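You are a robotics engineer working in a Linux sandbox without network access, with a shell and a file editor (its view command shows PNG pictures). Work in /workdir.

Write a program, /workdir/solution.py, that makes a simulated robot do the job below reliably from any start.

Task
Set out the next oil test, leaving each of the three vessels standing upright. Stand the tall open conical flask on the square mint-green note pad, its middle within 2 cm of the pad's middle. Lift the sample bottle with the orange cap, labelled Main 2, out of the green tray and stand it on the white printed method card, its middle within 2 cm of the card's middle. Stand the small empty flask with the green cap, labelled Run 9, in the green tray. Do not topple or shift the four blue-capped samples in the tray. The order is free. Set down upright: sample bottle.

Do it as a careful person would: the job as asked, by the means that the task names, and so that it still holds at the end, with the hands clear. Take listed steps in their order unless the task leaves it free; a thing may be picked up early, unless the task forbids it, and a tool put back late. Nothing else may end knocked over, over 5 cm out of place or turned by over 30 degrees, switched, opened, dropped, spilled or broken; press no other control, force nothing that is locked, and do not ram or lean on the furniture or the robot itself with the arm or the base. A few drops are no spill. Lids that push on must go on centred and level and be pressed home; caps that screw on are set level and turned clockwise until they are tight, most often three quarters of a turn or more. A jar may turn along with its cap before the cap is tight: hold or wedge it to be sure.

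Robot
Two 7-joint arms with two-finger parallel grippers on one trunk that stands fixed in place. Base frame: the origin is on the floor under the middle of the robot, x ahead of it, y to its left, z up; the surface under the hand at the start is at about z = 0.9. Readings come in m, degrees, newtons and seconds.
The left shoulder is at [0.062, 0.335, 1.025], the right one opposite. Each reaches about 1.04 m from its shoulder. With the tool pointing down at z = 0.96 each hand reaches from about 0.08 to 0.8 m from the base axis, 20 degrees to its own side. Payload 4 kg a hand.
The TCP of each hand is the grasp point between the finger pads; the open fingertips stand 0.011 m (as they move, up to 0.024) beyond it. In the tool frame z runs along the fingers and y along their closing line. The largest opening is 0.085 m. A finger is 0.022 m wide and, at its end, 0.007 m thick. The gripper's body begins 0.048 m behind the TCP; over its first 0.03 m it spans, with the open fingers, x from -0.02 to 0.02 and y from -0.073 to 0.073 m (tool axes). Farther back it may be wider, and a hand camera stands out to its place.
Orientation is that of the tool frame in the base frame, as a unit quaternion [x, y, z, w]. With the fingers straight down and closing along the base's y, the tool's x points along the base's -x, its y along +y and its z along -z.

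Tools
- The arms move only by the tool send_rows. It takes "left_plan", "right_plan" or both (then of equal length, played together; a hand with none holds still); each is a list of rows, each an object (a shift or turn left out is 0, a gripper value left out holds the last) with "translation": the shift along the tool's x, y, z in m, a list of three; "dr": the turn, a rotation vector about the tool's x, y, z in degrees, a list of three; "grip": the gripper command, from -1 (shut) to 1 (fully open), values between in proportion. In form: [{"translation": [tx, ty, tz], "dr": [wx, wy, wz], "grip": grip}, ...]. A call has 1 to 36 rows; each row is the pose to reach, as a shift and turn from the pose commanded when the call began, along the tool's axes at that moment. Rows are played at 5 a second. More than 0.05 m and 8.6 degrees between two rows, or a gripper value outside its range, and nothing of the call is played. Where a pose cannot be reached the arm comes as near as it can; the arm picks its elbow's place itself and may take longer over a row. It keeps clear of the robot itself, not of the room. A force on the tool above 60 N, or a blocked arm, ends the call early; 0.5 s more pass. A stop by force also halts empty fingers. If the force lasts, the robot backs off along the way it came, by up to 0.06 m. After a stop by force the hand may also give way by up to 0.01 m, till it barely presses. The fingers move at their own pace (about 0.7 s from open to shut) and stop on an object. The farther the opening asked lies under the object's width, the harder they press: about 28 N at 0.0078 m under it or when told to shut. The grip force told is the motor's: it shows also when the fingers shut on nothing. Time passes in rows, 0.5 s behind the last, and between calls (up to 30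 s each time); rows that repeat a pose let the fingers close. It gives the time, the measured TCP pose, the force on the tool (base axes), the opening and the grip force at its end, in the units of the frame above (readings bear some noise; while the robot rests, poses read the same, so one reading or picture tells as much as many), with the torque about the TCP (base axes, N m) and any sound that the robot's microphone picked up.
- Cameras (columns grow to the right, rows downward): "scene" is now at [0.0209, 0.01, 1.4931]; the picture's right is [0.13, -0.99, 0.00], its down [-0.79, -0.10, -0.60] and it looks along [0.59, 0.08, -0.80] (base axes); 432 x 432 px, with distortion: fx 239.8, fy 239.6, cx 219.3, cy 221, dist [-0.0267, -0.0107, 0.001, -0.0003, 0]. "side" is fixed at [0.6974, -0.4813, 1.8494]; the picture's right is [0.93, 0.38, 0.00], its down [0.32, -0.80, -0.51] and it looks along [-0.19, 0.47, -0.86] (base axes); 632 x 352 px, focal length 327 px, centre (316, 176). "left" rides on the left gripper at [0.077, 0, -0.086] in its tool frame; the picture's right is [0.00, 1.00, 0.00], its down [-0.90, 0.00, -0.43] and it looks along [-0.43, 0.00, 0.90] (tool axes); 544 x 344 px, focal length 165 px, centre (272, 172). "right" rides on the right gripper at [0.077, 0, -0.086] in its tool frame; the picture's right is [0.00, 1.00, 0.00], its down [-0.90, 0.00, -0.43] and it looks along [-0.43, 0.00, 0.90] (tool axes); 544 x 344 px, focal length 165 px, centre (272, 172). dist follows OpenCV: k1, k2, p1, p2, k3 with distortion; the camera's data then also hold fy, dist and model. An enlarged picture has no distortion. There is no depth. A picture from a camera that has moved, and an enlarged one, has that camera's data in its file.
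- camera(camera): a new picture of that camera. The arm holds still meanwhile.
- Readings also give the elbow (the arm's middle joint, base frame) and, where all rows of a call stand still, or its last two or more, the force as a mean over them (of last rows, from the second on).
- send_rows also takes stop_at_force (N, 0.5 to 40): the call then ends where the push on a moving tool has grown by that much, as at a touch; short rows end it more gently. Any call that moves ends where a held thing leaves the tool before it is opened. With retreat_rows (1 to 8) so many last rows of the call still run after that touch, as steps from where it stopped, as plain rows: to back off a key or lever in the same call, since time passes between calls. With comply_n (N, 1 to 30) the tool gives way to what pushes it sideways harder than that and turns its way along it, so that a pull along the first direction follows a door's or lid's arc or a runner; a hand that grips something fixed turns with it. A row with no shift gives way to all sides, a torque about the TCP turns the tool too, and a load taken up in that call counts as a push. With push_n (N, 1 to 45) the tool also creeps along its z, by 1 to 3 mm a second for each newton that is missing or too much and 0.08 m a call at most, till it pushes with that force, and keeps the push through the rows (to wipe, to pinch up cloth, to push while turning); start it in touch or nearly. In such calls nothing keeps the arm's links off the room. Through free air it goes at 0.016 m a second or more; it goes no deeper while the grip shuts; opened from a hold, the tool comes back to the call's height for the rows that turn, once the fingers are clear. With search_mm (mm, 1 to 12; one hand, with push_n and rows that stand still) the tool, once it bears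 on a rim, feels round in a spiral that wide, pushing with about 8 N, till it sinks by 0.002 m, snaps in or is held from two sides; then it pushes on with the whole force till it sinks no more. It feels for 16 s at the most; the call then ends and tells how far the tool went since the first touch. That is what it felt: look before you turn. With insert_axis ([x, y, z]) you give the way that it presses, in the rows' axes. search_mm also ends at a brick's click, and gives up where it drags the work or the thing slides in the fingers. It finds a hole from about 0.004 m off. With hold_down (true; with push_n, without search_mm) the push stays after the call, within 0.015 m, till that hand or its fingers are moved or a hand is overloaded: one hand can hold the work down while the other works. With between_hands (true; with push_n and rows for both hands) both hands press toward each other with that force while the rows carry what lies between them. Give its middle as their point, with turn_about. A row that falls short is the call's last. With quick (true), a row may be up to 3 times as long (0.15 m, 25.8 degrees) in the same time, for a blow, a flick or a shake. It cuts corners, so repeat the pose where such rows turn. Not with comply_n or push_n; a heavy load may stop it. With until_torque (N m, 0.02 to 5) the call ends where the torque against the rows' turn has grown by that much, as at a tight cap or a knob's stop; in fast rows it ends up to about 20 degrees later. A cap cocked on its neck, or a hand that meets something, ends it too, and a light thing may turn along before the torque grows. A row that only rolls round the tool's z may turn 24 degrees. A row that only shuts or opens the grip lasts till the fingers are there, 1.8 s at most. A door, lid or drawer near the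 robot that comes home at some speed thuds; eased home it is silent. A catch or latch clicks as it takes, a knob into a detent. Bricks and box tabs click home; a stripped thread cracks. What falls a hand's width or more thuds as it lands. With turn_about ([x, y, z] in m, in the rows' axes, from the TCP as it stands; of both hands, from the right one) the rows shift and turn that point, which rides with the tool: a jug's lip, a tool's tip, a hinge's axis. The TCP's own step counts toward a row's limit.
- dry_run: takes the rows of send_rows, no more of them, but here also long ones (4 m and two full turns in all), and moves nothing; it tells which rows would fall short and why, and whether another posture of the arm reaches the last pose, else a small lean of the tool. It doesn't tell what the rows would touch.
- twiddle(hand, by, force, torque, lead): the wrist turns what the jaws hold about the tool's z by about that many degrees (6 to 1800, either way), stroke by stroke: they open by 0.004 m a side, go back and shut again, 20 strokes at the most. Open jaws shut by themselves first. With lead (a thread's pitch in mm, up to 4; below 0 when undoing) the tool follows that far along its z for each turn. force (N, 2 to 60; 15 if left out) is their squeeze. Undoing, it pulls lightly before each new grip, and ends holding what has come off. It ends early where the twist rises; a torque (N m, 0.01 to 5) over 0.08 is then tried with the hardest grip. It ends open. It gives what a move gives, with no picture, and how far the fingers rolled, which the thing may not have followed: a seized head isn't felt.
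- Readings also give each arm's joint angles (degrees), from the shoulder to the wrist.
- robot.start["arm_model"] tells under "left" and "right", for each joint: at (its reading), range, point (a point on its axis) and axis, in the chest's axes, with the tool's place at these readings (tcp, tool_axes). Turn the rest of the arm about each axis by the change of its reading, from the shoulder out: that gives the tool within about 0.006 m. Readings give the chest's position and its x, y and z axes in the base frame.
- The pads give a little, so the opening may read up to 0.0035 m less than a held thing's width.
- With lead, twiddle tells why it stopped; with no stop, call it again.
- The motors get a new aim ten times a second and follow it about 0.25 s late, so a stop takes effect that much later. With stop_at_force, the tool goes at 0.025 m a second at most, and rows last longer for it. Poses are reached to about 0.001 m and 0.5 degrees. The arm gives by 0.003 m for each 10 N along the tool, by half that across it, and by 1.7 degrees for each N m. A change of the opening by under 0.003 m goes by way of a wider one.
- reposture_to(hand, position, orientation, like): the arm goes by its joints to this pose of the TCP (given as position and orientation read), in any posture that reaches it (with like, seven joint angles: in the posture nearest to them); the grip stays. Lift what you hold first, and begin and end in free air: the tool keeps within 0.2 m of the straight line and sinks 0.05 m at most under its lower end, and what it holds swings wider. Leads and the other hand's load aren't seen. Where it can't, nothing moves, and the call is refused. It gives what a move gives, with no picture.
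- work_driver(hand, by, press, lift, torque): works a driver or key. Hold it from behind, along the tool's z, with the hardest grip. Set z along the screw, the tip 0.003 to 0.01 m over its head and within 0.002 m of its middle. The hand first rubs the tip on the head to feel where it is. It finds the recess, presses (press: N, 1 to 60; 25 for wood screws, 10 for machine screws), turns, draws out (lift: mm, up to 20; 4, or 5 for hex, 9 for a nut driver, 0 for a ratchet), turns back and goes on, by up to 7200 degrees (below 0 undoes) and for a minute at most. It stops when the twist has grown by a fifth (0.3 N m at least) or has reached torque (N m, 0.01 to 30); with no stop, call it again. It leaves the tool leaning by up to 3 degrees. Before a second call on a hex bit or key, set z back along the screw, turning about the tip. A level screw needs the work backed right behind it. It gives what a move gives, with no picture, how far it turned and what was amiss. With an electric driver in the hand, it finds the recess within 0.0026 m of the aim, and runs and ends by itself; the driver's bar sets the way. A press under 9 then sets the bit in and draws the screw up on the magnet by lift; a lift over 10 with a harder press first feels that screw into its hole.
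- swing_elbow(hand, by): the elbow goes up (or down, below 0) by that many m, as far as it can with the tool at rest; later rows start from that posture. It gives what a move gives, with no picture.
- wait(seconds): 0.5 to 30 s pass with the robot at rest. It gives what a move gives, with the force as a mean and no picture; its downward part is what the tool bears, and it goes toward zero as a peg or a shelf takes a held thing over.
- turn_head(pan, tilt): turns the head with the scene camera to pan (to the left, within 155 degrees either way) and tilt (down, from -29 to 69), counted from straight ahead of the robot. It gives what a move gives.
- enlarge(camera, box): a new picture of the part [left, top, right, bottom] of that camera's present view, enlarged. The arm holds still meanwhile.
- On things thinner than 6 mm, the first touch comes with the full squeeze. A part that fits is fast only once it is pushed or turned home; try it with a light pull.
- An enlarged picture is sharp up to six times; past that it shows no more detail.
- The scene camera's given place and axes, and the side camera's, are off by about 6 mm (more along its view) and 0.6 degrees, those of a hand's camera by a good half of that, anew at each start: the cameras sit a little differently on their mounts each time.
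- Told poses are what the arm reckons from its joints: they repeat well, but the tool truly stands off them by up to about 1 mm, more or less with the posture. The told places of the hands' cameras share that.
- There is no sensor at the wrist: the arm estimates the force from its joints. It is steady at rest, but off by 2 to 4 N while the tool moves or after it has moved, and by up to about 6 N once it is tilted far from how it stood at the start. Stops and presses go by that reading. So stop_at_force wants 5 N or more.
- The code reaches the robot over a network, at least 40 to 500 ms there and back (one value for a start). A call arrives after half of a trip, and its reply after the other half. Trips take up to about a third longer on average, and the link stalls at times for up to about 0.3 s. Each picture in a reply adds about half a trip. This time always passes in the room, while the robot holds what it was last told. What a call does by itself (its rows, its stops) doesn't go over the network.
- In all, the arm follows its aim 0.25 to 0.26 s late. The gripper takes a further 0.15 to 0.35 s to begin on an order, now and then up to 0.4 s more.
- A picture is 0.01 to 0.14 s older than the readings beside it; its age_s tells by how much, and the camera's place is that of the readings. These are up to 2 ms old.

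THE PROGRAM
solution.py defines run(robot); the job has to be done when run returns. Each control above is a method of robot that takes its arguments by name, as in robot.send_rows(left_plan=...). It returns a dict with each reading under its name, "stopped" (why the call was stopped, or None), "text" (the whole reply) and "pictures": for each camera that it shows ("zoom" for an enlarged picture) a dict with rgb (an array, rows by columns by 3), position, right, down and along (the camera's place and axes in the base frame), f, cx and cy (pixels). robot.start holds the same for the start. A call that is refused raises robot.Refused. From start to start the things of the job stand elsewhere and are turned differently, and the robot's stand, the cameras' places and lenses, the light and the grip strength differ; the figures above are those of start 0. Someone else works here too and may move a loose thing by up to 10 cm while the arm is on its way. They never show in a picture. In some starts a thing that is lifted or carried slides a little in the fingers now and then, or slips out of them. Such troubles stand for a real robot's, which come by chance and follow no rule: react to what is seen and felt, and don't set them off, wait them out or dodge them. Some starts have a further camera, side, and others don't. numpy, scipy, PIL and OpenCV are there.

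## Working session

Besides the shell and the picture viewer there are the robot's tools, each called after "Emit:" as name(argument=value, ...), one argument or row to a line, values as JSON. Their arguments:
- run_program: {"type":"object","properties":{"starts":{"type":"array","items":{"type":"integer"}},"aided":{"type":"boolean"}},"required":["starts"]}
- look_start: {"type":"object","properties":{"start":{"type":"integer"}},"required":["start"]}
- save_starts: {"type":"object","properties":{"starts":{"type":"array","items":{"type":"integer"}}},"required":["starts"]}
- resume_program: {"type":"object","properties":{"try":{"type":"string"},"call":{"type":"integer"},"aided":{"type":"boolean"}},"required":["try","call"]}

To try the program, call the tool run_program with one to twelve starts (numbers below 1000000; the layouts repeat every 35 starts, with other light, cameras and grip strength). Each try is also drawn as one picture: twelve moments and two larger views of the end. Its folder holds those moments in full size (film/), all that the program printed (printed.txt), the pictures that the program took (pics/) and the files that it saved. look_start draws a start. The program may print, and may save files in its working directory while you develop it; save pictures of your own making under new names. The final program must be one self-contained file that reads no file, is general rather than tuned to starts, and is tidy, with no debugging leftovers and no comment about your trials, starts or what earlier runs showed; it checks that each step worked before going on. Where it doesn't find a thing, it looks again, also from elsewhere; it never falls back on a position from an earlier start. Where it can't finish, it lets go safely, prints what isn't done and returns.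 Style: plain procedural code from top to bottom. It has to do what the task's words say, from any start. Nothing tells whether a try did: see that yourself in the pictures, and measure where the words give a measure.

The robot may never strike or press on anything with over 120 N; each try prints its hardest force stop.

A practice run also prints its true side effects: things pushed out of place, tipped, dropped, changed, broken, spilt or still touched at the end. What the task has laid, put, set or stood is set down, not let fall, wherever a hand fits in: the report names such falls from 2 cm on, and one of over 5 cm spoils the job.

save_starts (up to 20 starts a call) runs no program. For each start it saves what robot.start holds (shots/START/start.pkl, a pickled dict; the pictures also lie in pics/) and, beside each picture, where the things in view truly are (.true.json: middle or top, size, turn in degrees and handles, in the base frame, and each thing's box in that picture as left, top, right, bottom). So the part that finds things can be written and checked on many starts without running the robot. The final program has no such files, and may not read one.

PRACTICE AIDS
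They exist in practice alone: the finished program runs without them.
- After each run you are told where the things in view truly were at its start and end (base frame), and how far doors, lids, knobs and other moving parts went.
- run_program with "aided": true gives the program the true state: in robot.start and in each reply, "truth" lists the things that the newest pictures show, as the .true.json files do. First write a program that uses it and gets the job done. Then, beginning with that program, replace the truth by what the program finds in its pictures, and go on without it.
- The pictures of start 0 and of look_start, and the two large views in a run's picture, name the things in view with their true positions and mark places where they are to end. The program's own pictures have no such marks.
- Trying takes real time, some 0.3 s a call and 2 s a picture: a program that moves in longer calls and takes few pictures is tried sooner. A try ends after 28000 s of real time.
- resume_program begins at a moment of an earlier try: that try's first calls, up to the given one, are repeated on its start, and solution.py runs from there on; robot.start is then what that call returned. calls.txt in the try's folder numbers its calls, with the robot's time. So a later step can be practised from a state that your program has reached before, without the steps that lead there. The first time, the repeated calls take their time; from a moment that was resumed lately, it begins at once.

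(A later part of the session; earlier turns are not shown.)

Emit:
run_program(
  starts=[723,724,725,726,727,728],
)

```text
start 723: the program ran to its end; ended at 149 s after 198 calls; force stops 0; side effects: none; picture: runs/020_start723/film.png
truly, at the start (base frame, m): conical flask middle [0.33, 0.302, 0.972], turned 170.0 degrees; mint note pad middle [0.355, -0.038, 0.904], turned -12.0 degrees; sample bottle middle [0.812, -0.246, 0.942], turned -135.0 degrees; method card middle [0.636, -0.213, 0.9], turned -93.0 degrees; sample flask middle [0.33, -0.2, 0.945], turned -90.0 degrees; sample flask middle [0.778, -0.095, 0.949], turned -132.0 degrees; sample flask middle [0.843, -0.187, 0.949], turned -128.0 degrees; sample bottle middle [0.76, -0.164, 0.942], turned -128.0 degrees; sample bottle middle [0.742, -0.215, 0.942], turned -140.0 degrees; screw cap middle [0.33, -0.2, 0.985], turned -90.0 degrees; mantle heat switch middle [0.538, 0.177, 0.964], turned to -0.0 degrees (shut 0.0, open 24.0); stirrer dial middle [0.531, 0.232, 0.965], turned to 0.0 degrees (shut 0.0, open 270.0); boiling flask middle [0.676, 0.188, 1.081], turned -90.0 degrees; white blanking plug middle [0.557, -0.072, 0.911], turned -90.0 degrees; blue shop towel middle [0.52, -0.093, 0.9], its own corners [[0.448, 0.04, 0.902], [0.456, -0.23, 0.9], [0.591, -0.226, 0.9], [0.583, 0.044, 0.9]], 100% lying open; steel hose barb middle [0.545, -0.099, 0.914], turned -90.0 degrees
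truly, at the end (base frame, m): conical flask middle [0.356, -0.037, 0.98], turned 125.0 degrees; mint note pad middle [0.355, -0.038, 0.904], turned -12.0 degrees; sample bottle middle [0.636, -0.211, 0.939], turned -130.0 degrees; method card middle [0.637, -0.214, 0.9], turned -92.0 degrees; sample flask middle [0.858, -0.116, 0.949], turned -142.0 degrees; sample flask middle [0.779, -0.095, 0.949], turned -132.0 degrees; sample flask middle [0.843, -0.187, 0.949], turned -128.0 degrees; sample bottle middle [0.76, -0.164, 0.942], turned -128.0 degrees; sample bottle middle [0.742, -0.215, 0.942], turned -140.0 degrees; stirrer dial middle [0.531, 0.232, 0.965], turned to 0.0 degrees (shut 0.0, open 270.0); joint clamp lock screw middle [0.622, 0.388, 1.134], turned to 0.0 degrees (shut 0.0, open 180.0); cork ring middle [0.55, -0.45, 0.915], turned -90.0 degrees; black joint clamp middle [0.63, 0.41, 1.133], turned to 0.0 degrees (shut 0.0, open 100.0); mantle heat switch middle [0.538, 0.177, 0.964], turned to -0.0 degrees (shut 0.0, open 24.0); big flange clamp middle [0.663, 0.262, 1.243], turned to -0.0 degrees (shut 0.0, open 60.0); steel elbow middle [0.676, 0.22, 1.216], turned -90.0 degrees
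truly, parts that move: mantle heat switch turns from 0 (shut) to 24 (open) degrees: -0 at the start, -0 to -0 on the way, -0 at the end; stirrer dial turns from 0 (shut) to 270 (open) degrees: 0 at the start, 0 to 0 on the way, 0 at the end; big flange clamp turns from 0 (shut) to 60 (open) degrees: -0 at the start, -0 to -0 on the way, -0 at the end; black joint clamp turns from 0 (shut) to 100 (open) degrees: 0 at the start, 0 to 0 on the way, 0 at the end; joint clamp lock screw turns from 0 (shut) to 180 (open) degrees: 0 at the start, 0 to 0 on the way, 0 at the end
All three vessels are set out.

start 724: the program ran to its end; ended at 271 s after 209 calls; force stops 0; side effects: none; picture: runs/020_start724/film.png
truly, at the start (base frame, m): conical flask middle [0.378, 0.184, 0.972], turned -30.0 degrees; mint note pad middle [0.295, -0.038, 0.904], turned -83.0 degrees; sample bottle middle [0.812, -0.246, 0.942], turned -135.0 degrees; method card middle [0.636, -0.214, 0.9], turned -93.0 degrees; sample flask middle [0.33, -0.2, 0.945], turned -90.0 degrees; green tray top [0.805, -0.169, 0.903], turned -90.0 degrees; sample flask middle [0.778, -0.095, 0.949], turned -132.0 degrees; sample flask middle [0.843, -0.187, 0.949], turned -128.0 degrees; sample bottle middle [0.76, -0.164, 0.942], turned -128.0 degrees; sample bottle middle [0.742, -0.215, 0.942], turned -140.0 degrees; mantle heat switch middle [0.538, 0.176, 0.964], turned to -0.0 degrees (shut 0.0, open 24.0); stirrer dial middle [0.531, 0.231, 0.965], turned to 0.0 degrees (shut 0.0, open 270.0); screw cap middle [0.33, -0.2, 0.985], turned -90.0 degrees; boiling flask middle [0.676, 0.187, 1.081], turned -90.0 degrees; steel elbow middle [0.676, 0.22, 1.216], turned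 -90.0 degrees; big flange clamp middle [0.663, 0.262, 1.243], turned to -0.0 degrees (shut 0.0, open 60.0)
truly, at the end (base frame, m): conical flask middle [0.293, -0.04, 0.98], turned -59.0 degrees; mint note pad middle [0.295, -0.038, 0.904], turned -83.0 degrees; sample bottle middle [0.638, -0.214, 0.939], turned -129.0 degrees; method card middle [0.637, -0.213, 0.9], turned -92.0 degrees; sample flask middle [0.857, -0.115, 0.949], turned -152.0 degrees; green tray top [0.805, -0.169, 0.903], turned -90.0 degrees; sample flask middle [0.778, -0.095, 0.949], turned -132.0 degrees; sample flask middle [0.843, -0.187, 0.949], turned -128.0 degrees; sample bottle middle [0.76, -0.164, 0.942], turned -128.0 degrees; sample bottle middle [0.742, -0.215, 0.942], turned -140.0 degrees; stirrer dial middle [0.531, 0.231, 0.965], turned to 0.0 degrees (shut 0.0, open 270.0); cork ring middle [0.55, -0.45, 0.915], turned -90.0 degrees; black joint clamp middle [0.63, 0.41, 1.133], turned to 0.0 degrees (shut 0.0, open 100.0); mantle heat switch middle [0.538, 0.176, 0.964], turned to -0.0 degrees (shut 0.0, open 24.0); big flange clamp middle [0.663, 0.262, 1.243], turned to -0.0 degrees (shut 0.0, open 60.0); steel elbow middle [0.676, 0.22, 1.216], turned -90.0 degrees
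truly, parts that move: mantle heat switch turns from 0 (shut) to 24 (open) degrees: -0 at the start, -0 to -0 on the way, -0 at the end; stirrer dial turns from 0 (shut) to 270 (open) degrees: 0 at the start, 0 to 0 on the way, 0 at the end; big flange clamp turns from 0 (shut) to 60 (open) degrees: -0 at the start, -0 to -0 on the way, -0 at the end; black joint clamp turns from 0 (shut) to 100 (open) degrees: 0 at the start, 0 to 0 on the way, 0 at the end; joint clamp lock screw turns from 0 (shut) to 180 (open) degrees: 0 at the start, 0 to 0 on the way, 0 at the end
All three vessels are set out.

start 725: the program ran to its end; ended at 295 s after 252 calls; force stops 0; side effects: none; picture: runs/020_start725/film.png
truly, at the start (base frame, m): conical flask middle [0.3, 0.246, 0.972], turned 13.0 degrees; mint note pad middle [0.352, -0.075, 0.904], turned -38.0 degrees; sample bottle middle [0.812, -0.246, 0.942], turned -135.0 degrees; method card middle [0.636, -0.214, 0.9], turned -93.0 degrees; sample flask middle [0.33, -0.2, 0.945], turned -90.0 degrees; green tray top [0.805, -0.169, 0.903], turned -90.0 degrees; sample flask middle [0.778, -0.095, 0.949], turned -132.0 degrees; sample flask middle [0.843, -0.187, 0.949], turned -128.0 degrees; sample bottle middle [0.76, -0.164, 0.942], turned -128.0 degrees; sample bottle middle [0.742, -0.215, 0.942], turned -140.0 degrees; mantle heat switch middle [0.538, 0.176, 0.964], turned to -0.0 degrees (shut 0.0, open 24.0); stirrer dial middle [0.531, 0.231, 0.965], turned to 0.0 degrees (shut 0.0, open 270.0); screw cap middle [0.33, -0.2, 0.985], turned -90.0 degrees; boiling flask middle [0.676, 0.187, 1.081], turned -90.0 degrees; steel elbow middle [0.676, 0.22, 1.216], turned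 -90.0 degrees; white blanking plug middle [0.557, -0.073, 0.911], turned -90.0 degrees
truly, at the end (base frame, m): conical flask middle [0.351, -0.074, 0.98], turned -120.0 degrees; mint note pad middle [0.352, -0.075, 0.904], turned -38.0 degrees; sample bottle middle [0.638, -0.215, 0.939], turned -129.0 degrees; method card middle [0.637, -0.214, 0.9], turned -93.0 degrees; sample flask middle [0.855, -0.113, 0.949], turned -149.0 degrees; green tray top [0.805, -0.169, 0.903], turned -90.0 degrees; sample flask middle [0.778, -0.095, 0.949], turned -132.0 degrees; sample flask middle [0.843, -0.187, 0.949], turned -128.0 degrees; sample bottle middle [0.76, -0.164, 0.942], turned -128.0 degrees; sample bottle middle [0.742, -0.215, 0.942], turned -140.0 degrees; stirrer dial middle [0.531, 0.231, 0.965], turned to 0.0 degrees (shut 0.0, open 270.0); joint clamp lock screw middle [0.622, 0.387, 1.134], turned to 0.0 degrees (shut 0.0, open 180.0); cork ring middle [0.55, -0.45, 0.915], turned -90.0 degrees; black joint clamp middle [0.63, 0.41, 1.133], turned to 0.0 degrees (shut 0.0, open 100.0); mantle heat switch middle [0.538, 0.176, 0.964], turned to -0.0 degrees (shut 0.0, open 24.0); big flange clamp middle [0.663, 0.262, 1.243], turned to -0.0 degrees (shut 0.0, open 60.0)
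truly, parts that move: mantle heat switch turns from 0 (shut) to 24 (open) degrees: -0 at the start, -0 to -0 on the way, -0 at the end; stirrer dial turns from 0 (shut) to 270 (open) degrees: 0 at the start, 0 to 0 on the way, 0 at the end; big flange clamp turns from 0 (shut) to 60 (open) degrees: -0 at the start, -0 to -0 on the way, -0 at the end; joint clamp lock screw turns from 0 (shut) to 180 (open) degrees: 0 at the start, 0 to 0 on the way, 0 at the end; black joint clamp turns from 0 (shut) to 100 (open) degrees: 0 at the start, 0 to 0 on the way, 0 at the end
conical flask: it slid in the fingers
All three vessels are set out.

start 726: the program ran to its end; ended at 140 s after 198 calls; force stops 0; side effects: none; picture: runs/020_start726/film.png
truly, at the start (base frame, m): conical flask middle [0.322, 0.16, 0.972], turned 79.0 degrees; mint note pad middle [0.448, -0.083, 0.904], turned 180.0 degrees; sample bottle middle [0.862, -0.296, 0.942], turned -135.0 degrees; method card middle [0.686, -0.264, 0.9], turned -93.0 degrees; sample flask middle [0.38, -0.25, 0.945], turned -90.0 degrees; green tray top [0.855, -0.219, 0.903], turned -90.0 degrees; sample flask middle [0.828, -0.145, 0.949], turned -132.0 degrees; sample flask middle [0.893, -0.237, 0.949], turned -128.0 degrees; sample bottle middle [0.81, -0.214, 0.942], turned -128.0 degrees; sample bottle middle [0.792, -0.265, 0.942], turned -140.0 degrees; screw cap middle [0.38, -0.25, 0.985], turned -90.0 degrees; mantle heat switch middle [0.588, 0.126, 0.964], turned to -0.0 degrees (shut 0.0, open 24.0); stirrer dial middle [0.581, 0.181, 0.965], turned to 0.0 degrees (shut 0.0, open 270.0); steel elbow middle [0.726, 0.17, 1.216], turned -90.0 degrees; big flange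 clamp middle [0.713, 0.212, 1.243], turned to -0.0 degrees (shut 0.0, open 60.0); boiling flask middle [0.726, 0.137, 1.081], turned -90.0 degrees
truly, at the end (base frame, m): conical flask middle [0.449, -0.081, 0.98], turned 67.0 degrees; mint note pad middle [0.448, -0.083, 0.904], turned 180.0 degrees; sample bottle middle [0.689, -0.266, 0.939], turned -131.0 degrees; method card middle [0.687, -0.264, 0.9], turned -92.0 degrees; sample flask middle [0.912, -0.166, 0.949], turned -143.0 degrees; green tray top [0.855, -0.219, 0.903], turned -90.0 degrees; sample flask middle [0.828, -0.145, 0.949], turned -132.0 degrees; sample flask middle [0.893, -0.237, 0.949], turned -128.0 degrees; sample bottle middle [0.81, -0.214, 0.942], turned -128.0 degrees; sample bottle middle [0.792, -0.265, 0.942], turned -140.0 degrees; cork ring middle [0.6, -0.5, 0.915], turned -90.0 degrees; joint clamp lock screw middle [0.672, 0.337, 1.134], turned to 0.0 degrees (shut 0.0, open 180.0); stirrer dial middle [0.581, 0.181, 0.965], turned to 0.0 degrees (shut 0.0, open 270.0); black joint clamp middle [0.68, 0.36, 1.133], turned to 0.0 degrees (shut 0.0, open 100.0); mantle heat switch middle [0.588, 0.126, 0.964], turned to -0.0 degrees (shut 0.0, open 24.0); big flange clamp middle [0.713, 0.212, 1.243], turned to -0.0 degrees (shut 0.0, open 60.0)
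truly, parts that move: mantle heat switch turns from 0 (shut) to 24 (open) degrees: -0 at the start, -0 to -0 on the way, -0 at the end; stirrer dial turns from 0 (shut) to 270 (open) degrees: 0 at the start, 0 to 0 on the way, 0 at the end; big flange clamp turns from 0 (shut) to 60 (open) degrees: -0 at the start, -0 to -0 on the way, -0 at the end; joint clamp lock screw turns from 0 (shut) to 180 (open) degrees: 0 at the start, 0 to 0 on the way, 0 at the end; black joint clamp turns from 0 (shut) to 100 (open) degrees: 0 at the start, 0 to 0 on the way, 0 at the end
All three vessels are set out.

start 727: the program ran to its end; ended at 200 s after 218 calls; force stops 0; side effects: none; picture: runs/020_start727/film.png
truly, at the start (base frame, m): conical flask middle [0.366, 0.022, 0.972], turned 118.0 degrees; mint note pad middle [0.269, -0.11, 0.904], turned 17.0 degrees; sample bottle middle [0.812, -0.246, 0.942], turned -135.0 degrees; method card middle [0.636, -0.214, 0.9], turned -93.0 degrees; sample flask middle [0.33, -0.2, 0.945], turned -90.0 degrees; green tray top [0.805, -0.169, 0.903], turned -90.0 degrees; sample flask middle [0.778, -0.095, 0.949], turned -132.0 degrees; sample flask middle [0.843, -0.187, 0.949], turned -128.0 degrees; sample bottle middle [0.76, -0.164, 0.942], turned -128.0 degrees; sample bottle middle [0.742, -0.215, 0.942], turned -140.0 degrees; screw cap middle [0.33, -0.2, 0.985], turned -90.0 degrees; mantle heat switch middle [0.538, 0.176, 0.964], turned to -0.0 degrees (shut 0.0, open 24.0); steel elbow middle [0.676, 0.22, 1.216], turned -90.0 degrees; boiling flask middle [0.676, 0.187, 1.081], turned -90.0 degrees; stirrer dial middle [0.531, 0.231, 0.965], turned to 0.0 degrees (shut 0.0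, open 270.0); big flange clamp middle [0.663, 0.262, 1.243], turned to -0.0 degrees (shut 0.0, open 60.0)
truly, at the end (base frame, m): conical flask middle [0.269, -0.11, 0.98], turned 105.0 degrees; mint note pad middle [0.269, -0.11, 0.904], turned 17.0 degrees; sample bottle middle [0.637, -0.212, 0.939], turned -129.0 degrees; method card middle [0.637, -0.213, 0.9], turned -92.0 degrees; sample flask middle [0.859, -0.112, 0.949], turned -140.0 degrees; green tray top [0.805, -0.169, 0.903], turned -90.0 degrees; sample flask middle [0.778, -0.095, 0.949], turned -132.0 degrees; sample flask middle [0.843, -0.187, 0.949], turned -128.0 degrees; sample bottle middle [0.76, -0.164, 0.942], turned -128.0 degrees; sample bottle middle [0.742, -0.215, 0.942], turned -140.0 degrees; stirrer dial middle [0.531, 0.231, 0.965], turned to 0.0 degrees (shut 0.0, open 270.0); joint clamp lock screw middle [0.622, 0.387, 1.134], turned to 0.0 degrees (shut 0.0, open 180.0); cork ring middle [0.55, -0.45, 0.915], turned -90.0 degrees; black joint clamp middle [0.63, 0.41, 1.133], turned to 0.0 degrees (shut 0.0, open 100.0); mantle heat switch middle [0.538, 0.176, 0.964], turned to -0.0 degrees (shut 0.0, open 24.0); big flange clamp middle [0.663, 0.262, 1.243], turned to -0.0 degrees (shut 0.0, open 60.0)
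truly, parts that move: mantle heat switch turns from 0 (shut) to 24 (open) degrees: -0 at the start, -0 to -0 on the way, -0 at the end; stirrer dial turns from 0 (shut) to 270 (open) degrees: 0 at the start, 0 to 0 on the way, 0 at the end; big flange clamp turns from 0 (shut) to 60 (open) degrees: -0 at the start, -0 to -0 on the way, -0 at the end; joint clamp lock screw turns from 0 (shut) to 180 (open) degrees: 0 at the start, 0 to 0 on the way, 0 at the end; black joint clamp turns from 0 (shut) to 100 (open) degrees: 0 at the start, 0 to 0 on the way, 0 at the end
All three vessels are set out.

start 728: the program ran to its end; ended at 141 s after 207 calls; force stops 0; side effects: none; picture: runs/020_start728/film.png
truly, at the start (base frame, m): conical flask middle [0.376, 0.098, 0.972], turned 138.0 degrees; mint note pad middle [0.354, -0.027, 0.904], turned -106.0 degrees; sample bottle middle [0.812, -0.246, 0.942], turned -135.0 degrees; method card middle [0.636, -0.214, 0.9], turned -93.0 degrees; sample flask middle [0.33, -0.2, 0.945], turned -90.0 degrees; green tray top [0.805, -0.169, 0.903], turned -90.0 degrees; sample flask middle [0.778, -0.095, 0.949], turned -132.0 degrees; sample flask middle [0.843, -0.187, 0.949], turned -128.0 degrees; sample bottle middle [0.76, -0.164, 0.942], turned -128.0 degrees; sample bottle middle [0.742, -0.215, 0.942], turned -140.0 degrees; screw cap middle [0.33, -0.2, 0.985], turned -90.0 degrees; mantle heat switch middle [0.538, 0.176, 0.964], turned to -0.0 degrees (shut 0.0, open 24.0); steel elbow middle [0.676, 0.22, 1.216], turned -90.0 degrees; boiling flask middle [0.676, 0.187, 1.081], turned -90.0 degrees; stirrer dial middle [0.531, 0.231, 0.965], turned to 0.0 degrees (shut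 0.0, open 270.0); big flange clamp middle [0.663, 0.262, 1.243], turned to -0.0 degrees (shut 0.0, open 60.0)
truly, at the end (base frame, m): conical flask middle [0.354, -0.028, 0.98], turned 123.0 degrees; mint note pad middle [0.354, -0.027, 0.904], turned -106.0 degrees; sample bottle middle [0.639, -0.213, 0.939], turned -130.0 degrees; method card middle [0.636, -0.214, 0.9], turned -92.0 degrees; sample flask middle [0.858, -0.114, 0.949], turned -151.0 degrees; green tray top [0.805, -0.169, 0.903], turned -90.0 degrees; sample flask middle [0.778, -0.095, 0.949], turned -132.0 degrees; sample flask middle [0.843, -0.187, 0.949], turned -128.0 degrees; sample bottle middle [0.76, -0.164, 0.942], turned -128.0 degrees; sample bottle middle [0.742, -0.215, 0.942], turned -140.0 degrees; stirrer dial middle [0.531, 0.231, 0.965], turned to 0.0 degrees (shut 0.0, open 270.0); cork ring middle [0.55, -0.45, 0.915], turned -90.0 degrees; black joint clamp middle [0.63, 0.41, 1.133], turned to 0.0 degrees (shut 0.0, open 100.0); mantle heat switch middle [0.538, 0.176, 0.964], turned to -0.0 degrees (shut 0.0, open 24.0); big flange clamp middle [0.663, 0.262, 1.243], turned to -0.0 degrees (shut 0.0, open 60.0); steel elbow middle [0.676, 0.22, 1.216], turned -90.0 degrees
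truly, parts that move: mantle heat switch turns from 0 (shut) to 24 (open) degrees: -0 at the start, -0 to -0 on the way, -0 at the end; stirrer dial turns from 0 (shut) to 270 (open) degrees: 0 at the start, 0 to 0 on the way, 0 at the end; big flange clamp turns from 0 (shut) to 60 (open) degrees: -0 at the start, -0 to -0 on the way, -0 at the end; joint clamp lock screw turns from 0 (shut) to 180 (open) degrees: 0 at the start, 0 to 0 on the way, 0 at the end; black joint clamp turns from 0 (shut) to 100 (open) degrees: 0 at the start, 0 to 0 on the way, 0 at the end
All three vessels are set out.
```

Emit:
run_program(
  starts=[729,730,731,732,733],
)

```text
start 729: the program ran to its end; ended at 143 s after 198 calls; force stops 0; side effects: none; picture: runs/021_start729/film.png
truly, at the start (base frame, m): conical flask middle [0.27, 0.175, 0.972], turned -59.0 degrees; mint note pad middle [0.282, 0.056, 0.904], turned -172.0 degrees; sample bottle middle [0.812, -0.296, 0.942], turned -135.0 degrees; method card middle [0.636, -0.264, 0.9], turned -93.0 degrees; sample flask middle [0.33, -0.25, 0.945], turned -90.0 degrees; green tray top [0.805, -0.219, 0.903], turned -90.0 degrees; sample flask middle [0.778, -0.145, 0.949], turned -132.0 degrees; sample flask middle [0.843, -0.237, 0.949], turned -128.0 degrees; sample bottle middle [0.76, -0.214, 0.942], turned -128.0 degrees; sample bottle middle [0.742, -0.265, 0.942], turned -140.0 degrees; screw cap middle [0.33, -0.25, 0.985], turned -90.0 degrees; mantle heat switch middle [0.538, 0.126, 0.964], turned to -0.0 degrees (shut 0.0, open 24.0); stirrer dial middle [0.531, 0.181, 0.965], turned to 0.0 degrees (shut 0.0, open 270.0); cork ring middle [0.55, -0.5, 0.915], turned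 -90.0 degrees; steel hose barb middle [0.545, -0.149, 0.914], turned -90.0 degrees; blue shop towel middle [0.519, -0.143, 0.9], its own corners [[0.448, -0.01, 0.902], [0.456, -0.28, 0.9], [0.591, -0.276, 0.9], [0.583, -0.006, 0.9]], 100% lying open
truly, at the end (base frame, m): conical flask middle [0.282, 0.059, 0.98], turned -78.0 degrees; mint note pad middle [0.282, 0.056, 0.904], turned -172.0 degrees; sample bottle middle [0.637, -0.268, 0.939], turned -130.0 degrees; method card middle [0.636, -0.264, 0.9], turned -92.0 degrees; sample flask middle [0.86, -0.163, 0.949], turned -144.0 degrees; green tray top [0.805, -0.219, 0.903], turned -90.0 degrees; sample flask middle [0.778, -0.145, 0.949], turned -132.0 degrees; sample flask middle [0.843, -0.237, 0.949], turned -128.0 degrees; sample bottle middle [0.76, -0.214, 0.942], turned -128.0 degrees; sample bottle middle [0.742, -0.265, 0.942], turned -140.0 degrees; joint clamp lock screw middle [0.622, 0.337, 1.134], turned to 0.0 degrees (shut 0.0, open 180.0); cork ring middle [0.55, -0.5, 0.915], turned -90.0 degrees; black joint clamp middle [0.63, 0.36, 1.133], turned to 0.0 degrees (shut 0.0, open 100.0); stirrer dial middle [0.531, 0.181, 0.965], turned to 0.0 degrees (shut 0.0, open 270.0); big flange clamp middle [0.663, 0.212, 1.243], turned to -0.0 degrees (shut 0.0, open 60.0); mantle heat switch middle [0.538, 0.126, 0.964], turned to -0.0 degrees (shut 0.0, open 24.0)
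truly, parts that move: mantle heat switch turns from 0 (shut) to 24 (open) degrees: -0 at the start, -0 to -0 on the way, -0 at the end; stirrer dial turns from 0 (shut) to 270 (open) degrees: 0 at the start, 0 to 0 on the way, 0 at the end; joint clamp lock screw turns from 0 (shut) to 180 (open) degrees: 0 at the start, 0 to 0 on the way, 0 at the end; black joint clamp turns from 0 (shut) to 100 (open) degrees: 0 at the start, 0 to 0 on the way, 0 at the end; big flange clamp turns from 0 (shut) to 60 (open) degrees: -0 at the start, -0 to -0 on the way, -0 at the end
All three vessels are set out.

start 730: the program ran to its end; ended at 154 s after 201 calls; force stops 0; side effects: none; picture: runs/021_start730/film.png
truly, at the start (base frame, m): conical flask middle [0.361, 0.331, 0.972], turned -81.0 degrees; mint note pad middle [0.403, 0.113, 0.904], turned -158.0 degrees; sample bottle middle [0.862, -0.146, 0.942], turned -135.0 degrees; method card middle [0.686, -0.114, 0.9], turned -93.0 degrees; sample flask middle [0.38, -0.1, 0.945], turned -90.0 degrees; green tray top [0.855, -0.069, 0.903], turned -90.0 degrees; sample flask middle [0.829, 0.005, 0.949], turned -132.0 degrees; sample flask middle [0.893, -0.087, 0.949], turned -128.0 degrees; sample bottle middle [0.81, -0.064, 0.942], turned -128.0 degrees; sample bottle middle [0.792, -0.115, 0.942], turned -140.0 degrees; screw cap middle [0.38, -0.1, 0.985], turned -90.0 degrees; blue shop towel middle [0.57, 0.007, 0.9], its own corners [[0.499, 0.14, 0.902], [0.506, -0.13, 0.9], [0.641, -0.126, 0.9], [0.633, 0.144, 0.9]], 100% lying open; steel hose barb middle [0.595, 0.001, 0.914], turned -90.0 degrees; cork ring middle [0.6, -0.35, 0.915], turned -90.0 degrees; mantle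 heat switch middle [0.588, 0.276, 0.964], turned to -0.0 degrees (shut 0.0, open 24.0); centring ring middle [0.623, -0.016, 0.905], turned -90.0 degrees
truly, at the end (base frame, m): conical flask middle [0.403, 0.112, 0.98], turned -114.0 degrees; mint note pad middle [0.403, 0.113, 0.904], turned -158.0 degrees; sample bottle middle [0.687, -0.112, 0.939], turned -129.0 degrees; method card middle [0.687, -0.114, 0.9], turned -93.0 degrees; sample flask middle [0.906, -0.015, 0.949], turned -145.0 degrees; green tray top [0.855, -0.069, 0.903], turned -90.0 degrees; sample flask middle [0.829, 0.005, 0.949], turned -132.0 degrees; sample flask middle [0.893, -0.087, 0.949], turned -128.0 degrees; sample bottle middle [0.81, -0.064, 0.942], turned -128.0 degrees; sample bottle middle [0.792, -0.115, 0.942], turned -140.0 degrees; stirrer dial middle [0.581, 0.331, 0.965], turned to 0.0 degrees (shut 0.0, open 270.0); mantle heat switch middle [0.588, 0.276, 0.964], turned to -0.0 degrees (shut 0.0, open 24.0); lab beaker middle [0.68, -0.57, 0.947], turned -60.0 degrees; cork ring middle [0.6, -0.35, 0.915], turned -90.0 degrees; big flange clamp middle [0.713, 0.362, 1.243], turned to -0.0 degrees (shut 0.0, open 60.0); joint clamp lock screw middle [0.672, 0.487, 1.134], turned to 0.0 degrees (shut 0.0, open 180.0)
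truly, parts that move: mantle heat switch turns from 0 (shut) to 24 (open) degrees: -0 at the start, -0 to -0 on the way, -0 at the end; stirrer dial turns from 0 (shut) to 270 (open) degrees: 0 at the start, 0 to 0 on the way, 0 at the end; big flange clamp turns from 0 (shut) to 60 (open) degrees: -0 at the start, -0 to -0 on the way, -0 at the end; joint clamp lock screw turns from 0 (shut) to 180 (open) degrees: 0 at the start, 0 to 0 on the way, 0 at the end; black joint clamp turns from 0 (shut) to 100 (open) degrees: 0 at the start, 0 to 0 on the way, 0 at the end
All three vessels are set out.

start 731: the program ran to its end; ended at 190 s after 198 calls; force stops 0; side effects: none; picture: runs/021_start731/film.png
truly, at the start (base frame, m): conical flask middle [0.417, 0.291, 0.972], turned 60.0 degrees; mint note pad middle [0.275, -0.059, 0.904], turned -52.0 degrees; sample bottle middle [0.812, -0.246, 0.942], turned -135.0 degrees; method card middle [0.636, -0.214, 0.9], turned -93.0 degrees; sample flask middle [0.33, -0.2, 0.945], turned -90.0 degrees; green tray top [0.805, -0.169, 0.903], turned -90.0 degrees; sample flask middle [0.778, -0.095, 0.949], turned -132.0 degrees; sample flask middle [0.843, -0.187, 0.949], turned -128.0 degrees; sample bottle middle [0.76, -0.164, 0.942], turned -128.0 degrees; sample bottle middle [0.742, -0.215, 0.942], turned -140.0 degrees; screw cap middle [0.33, -0.2, 0.985], turned -90.0 degrees; mantle heat switch middle [0.538, 0.176, 0.964], turned to -0.0 degrees (shut 0.0, open 24.0); stirrer dial middle [0.531, 0.231, 0.965], turned to 0.0 degrees (shut 0.0, open 270.0); steel elbow middle [0.676, 0.22, 1.216], turned -90.0 degrees; cork ring middle [0.55, -0.45, 0.915], turned -90.0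 degrees; boiling flask middle [0.676, 0.187, 1.081], turned -90.0 degrees
truly, at the end (base frame, m): conical flask middle [0.275, -0.059, 0.98], turned 6.0 degrees; mint note pad middle [0.275, -0.059, 0.904], turned -52.0 degrees; sample bottle middle [0.637, -0.214, 0.939], turned -130.0 degrees; method card middle [0.637, -0.213, 0.9], turned -93.0 degrees; sample flask middle [0.86, -0.117, 0.949], turned -152.0 degrees; green tray top [0.805, -0.169, 0.903], turned -90.0 degrees; sample flask middle [0.778, -0.095, 0.949], turned -132.0 degrees; sample flask middle [0.843, -0.187, 0.949], turned -128.0 degrees; sample bottle middle [0.76, -0.164, 0.942], turned -128.0 degrees; sample bottle middle [0.742, -0.215, 0.942], turned -140.0 degrees; stirrer dial middle [0.531, 0.231, 0.965], turned to 0.0 degrees (shut 0.0, open 270.0); cork ring middle [0.55, -0.45, 0.915], turned -90.0 degrees; black joint clamp middle [0.63, 0.41, 1.133], turned to 0.0 degrees (shut 0.0, open 100.0); big flange clamp middle [0.663, 0.262, 1.243], turned to -0.0 degrees (shut 0.0, open 60.0); steel elbow middle [0.676, 0.22, 1.216], turned -90.0 degrees; lab beaker middle [0.63, -0.67, 0.947], turned -60.0 degrees
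truly, parts that move: mantle heat switch turns from 0 (shut) to 24 (open) degrees: -0 at the start, -0 to -0 on the way, -0 at the end; stirrer dial turns from 0 (shut) to 270 (open) degrees: 0 at the start, 0 to 0 on the way, 0 at the end; black joint clamp turns from 0 (shut) to 100 (open) degrees: 0 at the start, 0 to 0 on the way, 0 at the end; big flange clamp turns from 0 (shut) to 60 (open) degrees: -0 at the start, -0 to -0 on the way, -0 at the end; joint clamp lock screw turns from 0 (shut) to 180 (open) degrees: 0 at the start, 0 to 0 on the way, 0 at the end
All three vessels are set out.

start 732: the program ran to its end; ended at 156 s after 212 calls; force stops 0; side effects: none; picture: runs/021_start732/film.png
truly, at the start (base frame, m): conical flask middle [0.43, 0.159, 0.972], turned 172.0 degrees; mint note pad middle [0.319, -0.006, 0.904], turned 124.0 degrees; sample bottle middle [0.862, -0.196, 0.942], turned -135.0 degrees; method card middle [0.686, -0.164, 0.9], turned -93.0 degrees; sample flask middle [0.38, -0.15, 0.945], turned -90.0 degrees; green tray top [0.855, -0.119, 0.903], turned -90.0 degrees; sample flask middle [0.828, -0.045, 0.949], turned -132.0 degrees; sample flask middle [0.893, -0.137, 0.949], turned -128.0 degrees; sample bottle middle [0.81, -0.114, 0.942], turned -128.0 degrees; sample bottle middle [0.792, -0.165, 0.942], turned -140.0 degrees; screw cap middle [0.38, -0.15, 0.985], turned -90.0 degrees; mantle heat switch middle [0.588, 0.226, 0.964], turned to -0.0 degrees (shut 0.0, open 24.0); stirrer dial middle [0.581, 0.281, 0.965], turned to 0.0 degrees (shut 0.0, open 270.0); blue shop towel middle [0.57, -0.043, 0.9], its own corners [[0.498, 0.09, 0.902], [0.506, -0.18, 0.9], [0.641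, -0.176, 0.9], [0.633, 0.094, 0.9]], 100% lying open; white blanking plug middle [0.607, -0.023, 0.911], turned -90.0 degrees; boiling flask middle [0.726, 0.237, 1.081], turned -90.0 degrees
truly, at the end (base frame, m): conical flask middle [0.32, -0.006, 0.98], turned 155.0 degrees; mint note pad middle [0.319, -0.006, 0.904], turned 124.0 degrees; sample bottle middle [0.687, -0.164, 0.939], turned -129.0 degrees; method card middle [0.687, -0.162, 0.9], turned -92.0 degrees; sample flask middle [0.908, -0.062, 0.949], turned -153.0 degrees; green tray top [0.855, -0.119, 0.903], turned -90.0 degrees; sample flask middle [0.828, -0.045, 0.949], turned -132.0 degrees; sample flask middle [0.893, -0.137, 0.949], turned -128.0 degrees; sample bottle middle [0.81, -0.114, 0.942], turned -128.0 degrees; sample bottle middle [0.792, -0.165, 0.942], turned -140.0 degrees; stirrer dial middle [0.581, 0.281, 0.965], turned to 0.0 degrees (shut 0.0, open 270.0); mantle heat switch middle [0.588, 0.226, 0.964], turned to -0.0 degrees (shut 0.0, open 24.0); cork ring middle [0.6, -0.4, 0.915], turned -90.0 degrees; joint clamp lock screw middle [0.672, 0.437, 1.134], turned to 0.0 degrees (shut 0.0, open 180.0); lab beaker middle [0.68, -0.62, 0.947], turned -60.0 degrees; big flange clamp middle [0.713, 0.312, 1.243], turned to -0.0 degrees (shut 0.0, open 60.0)
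truly, parts that move: mantle heat switch turns from 0 (shut) to 24 (open) degrees: -0 at the start, -0 to -0 on the way, -0 at the end; stirrer dial turns from 0 (shut) to 270 (open) degrees: 0 at the start, 0 to 0 on the way, 0 at the end; joint clamp lock screw turns from 0 (shut) to 180 (open) degrees: 0 at the start, 0 to 0 on the way, 0 at the end; big flange clamp turns from 0 (shut) to 60 (open) degrees: -0 at the start, -0 to -0 on the way, -0 at the end
All three vessels are set out.

start 733: the program ran to its end; ended at 193 s after 212 calls; force stops 0; side effects: none; picture: runs/021_start733/film.png
truly, at the start (base frame, m): conical flask middle [0.269, 0.206, 0.972], turned 108.0 degrees; mint note pad middle [0.388, 0.094, 0.904], turned 86.0 degrees; sample bottle middle [0.812, -0.196, 0.942], turned -135.0 degrees; method card middle [0.636, -0.163, 0.9], turned -93.0 degrees; sample flask middle [0.33, -0.15, 0.945], turned -90.0 degrees; green tray top [0.805, -0.119, 0.903], turned -90.0 degrees; sample flask middle [0.778, -0.045, 0.949], turned -132.0 degrees; sample flask middle [0.843, -0.137, 0.949], turned -128.0 degrees; sample bottle middle [0.76, -0.114, 0.942], turned -128.0 degrees; sample bottle middle [0.742, -0.165, 0.942], turned -140.0 degrees; screw cap middle [0.33, -0.15, 0.985], turned -90.0 degrees; mantle heat switch middle [0.538, 0.227, 0.964], turned to -0.0 degrees (shut 0.0, open 24.0); stirrer dial middle [0.531, 0.282, 0.965], turned to 0.0 degrees (shut 0.0, open 270.0); blue shop towel middle [0.52, -0.043, 0.9], its own corners [[0.448, 0.09, 0.902], [0.456, -0.18, 0.9], [0.591, -0.176, 0.9], [0.583, 0.094, 0.9]], 100% lying open; steel hose barb middle [0.545, -0.049, 0.914], turned -90.0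 degrees; steel elbow middle [0.676, 0.27, 1.216], turned -90.0 degrees
truly, at the end (base frame, m): conical flask middle [0.388, 0.094, 0.98], turned 87.0 degrees; mint note pad middle [0.388, 0.094, 0.904], turned 86.0 degrees; sample bottle middle [0.638, -0.165, 0.939], turned -129.0 degrees; method card middle [0.637, -0.163, 0.9], turned -93.0 degrees; sample flask middle [0.857, -0.065, 0.949], turned -144.0 degrees; green tray top [0.805, -0.119, 0.903], turned -90.0 degrees; sample flask middle [0.778, -0.044, 0.949], turned -132.0 degrees; sample flask middle [0.843, -0.136, 0.949], turned -128.0 degrees; sample bottle middle [0.76, -0.113, 0.942], turned -128.0 degrees; sample bottle middle [0.742, -0.164, 0.942], turned -140.0 degrees; stirrer dial middle [0.531, 0.282, 0.965], turned to 0.0 degrees (shut 0.0, open 270.0); mantle heat switch middle [0.538, 0.227, 0.964], turned to -0.0 degrees (shut 0.0, open 24.0); cork ring middle [0.55, -0.4, 0.915], turned -90.0 degrees; big flange clamp middle [0.663, 0.312, 1.243], turned to -0.0 degrees (shut 0.0, open 60.0); black joint clamp middle [0.63, 0.46, 1.133], turned to 0.0 degrees (shut 0.0, open 100.0); lab beaker middle [0.63, -0.62, 0.947], turned -60.0 degrees
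truly, parts that move: mantle heat switch turns from 0 (shut) to 24 (open) degrees: -0 at the start, -0 to -0 on the way, -0 at the end; stirrer dial turns from 0 (shut) to 270 (open) degrees: 0 at the start, 0 to 0 on the way, 0 at the end; big flange clamp turns from 0 (shut) to 60 (open) degrees: -0 at the start, -0 to -0 on the way, -0 at the end; black joint clamp turns from 0 (shut) to 100 (open) degrees: 0 at the start, 0 to 0 on the way, 0 at the end
All three vessels are set out.
```

View /workdir/runs/020_start725/film.png

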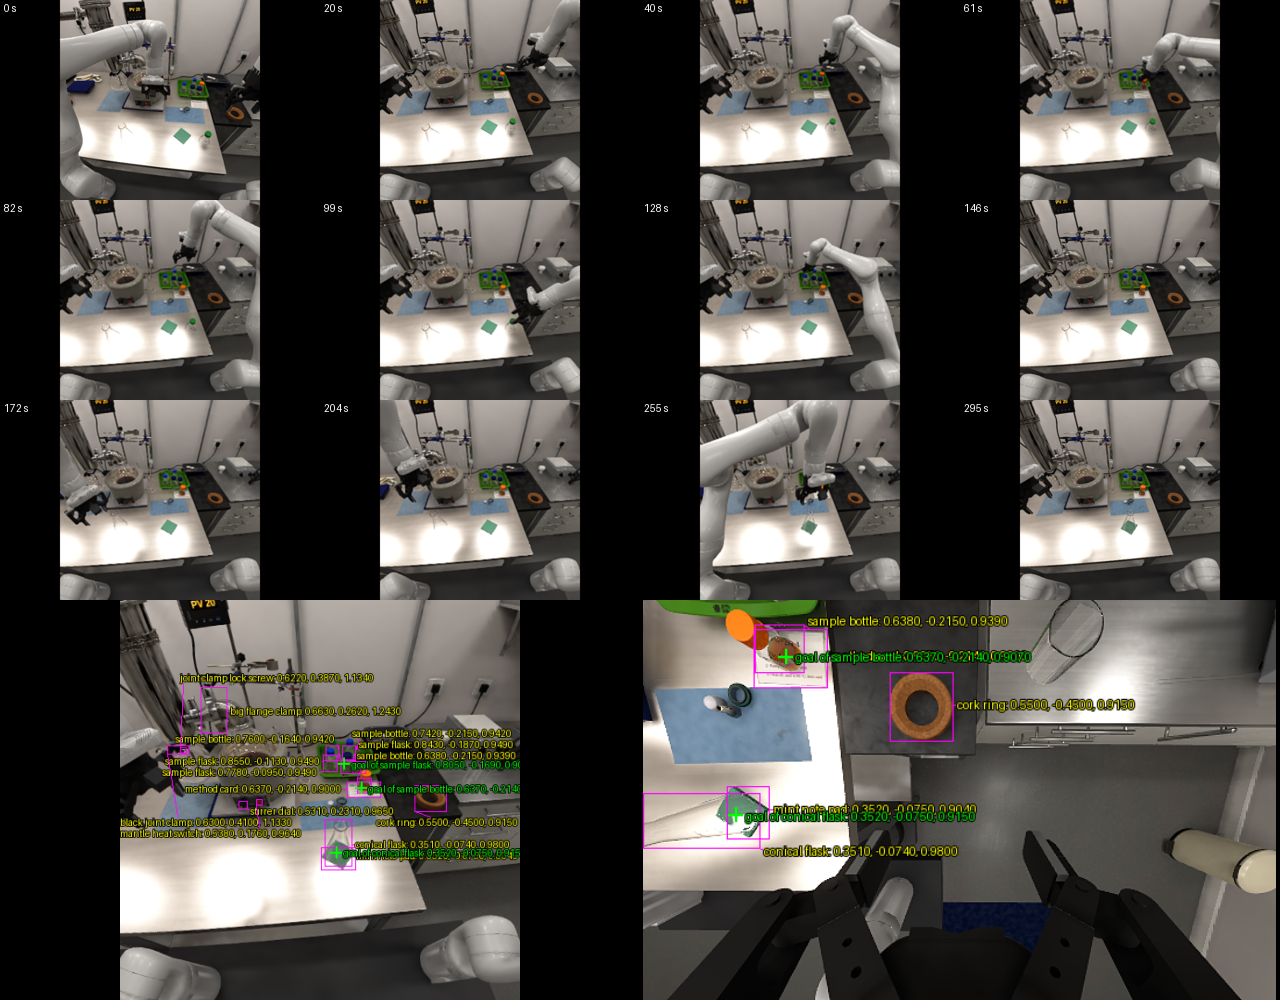

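```bash
cd /workdir; md5sum solution.py; python -m py_compile solution.py && echo compiled; grep -nE "open\(|imwrite|imread|truth|pickle|DEBUG|debug|\bstart [0-9]|trial|earlier run" solution.py; grep -n "^import\|^from" solution.py; echo ---; for d in runs/*_start7[0-3][0-9]; do n=$(grep -vc "All three vessels are set out" $d/printed.txt); if [ "$n" != "0" ]; then echo "$d:"; cat $d/printed.txt; fi; done; ls -d runs/*_start7[0-3][0-9] | wc -l
```

```text
efe154080b5d5f997de5c4ad958c2c6e  solution.py
compiled
2:import cv2
3:import numpy as np
4:from scipy.optimize import least_squares
5:from scipy.spatial.transform import Rotation
---
runs/018_start702:
conical flask: it slipped out of the fingers
All three vessels are set out.
runs/019_start715:
sample bottle: it slipped out of the fingers
conical flask: it slid in the fingers
All three vessels are set out.
runs/020_start725:
conical flask: it slid in the fingers
All three vessels are set out.
35
```

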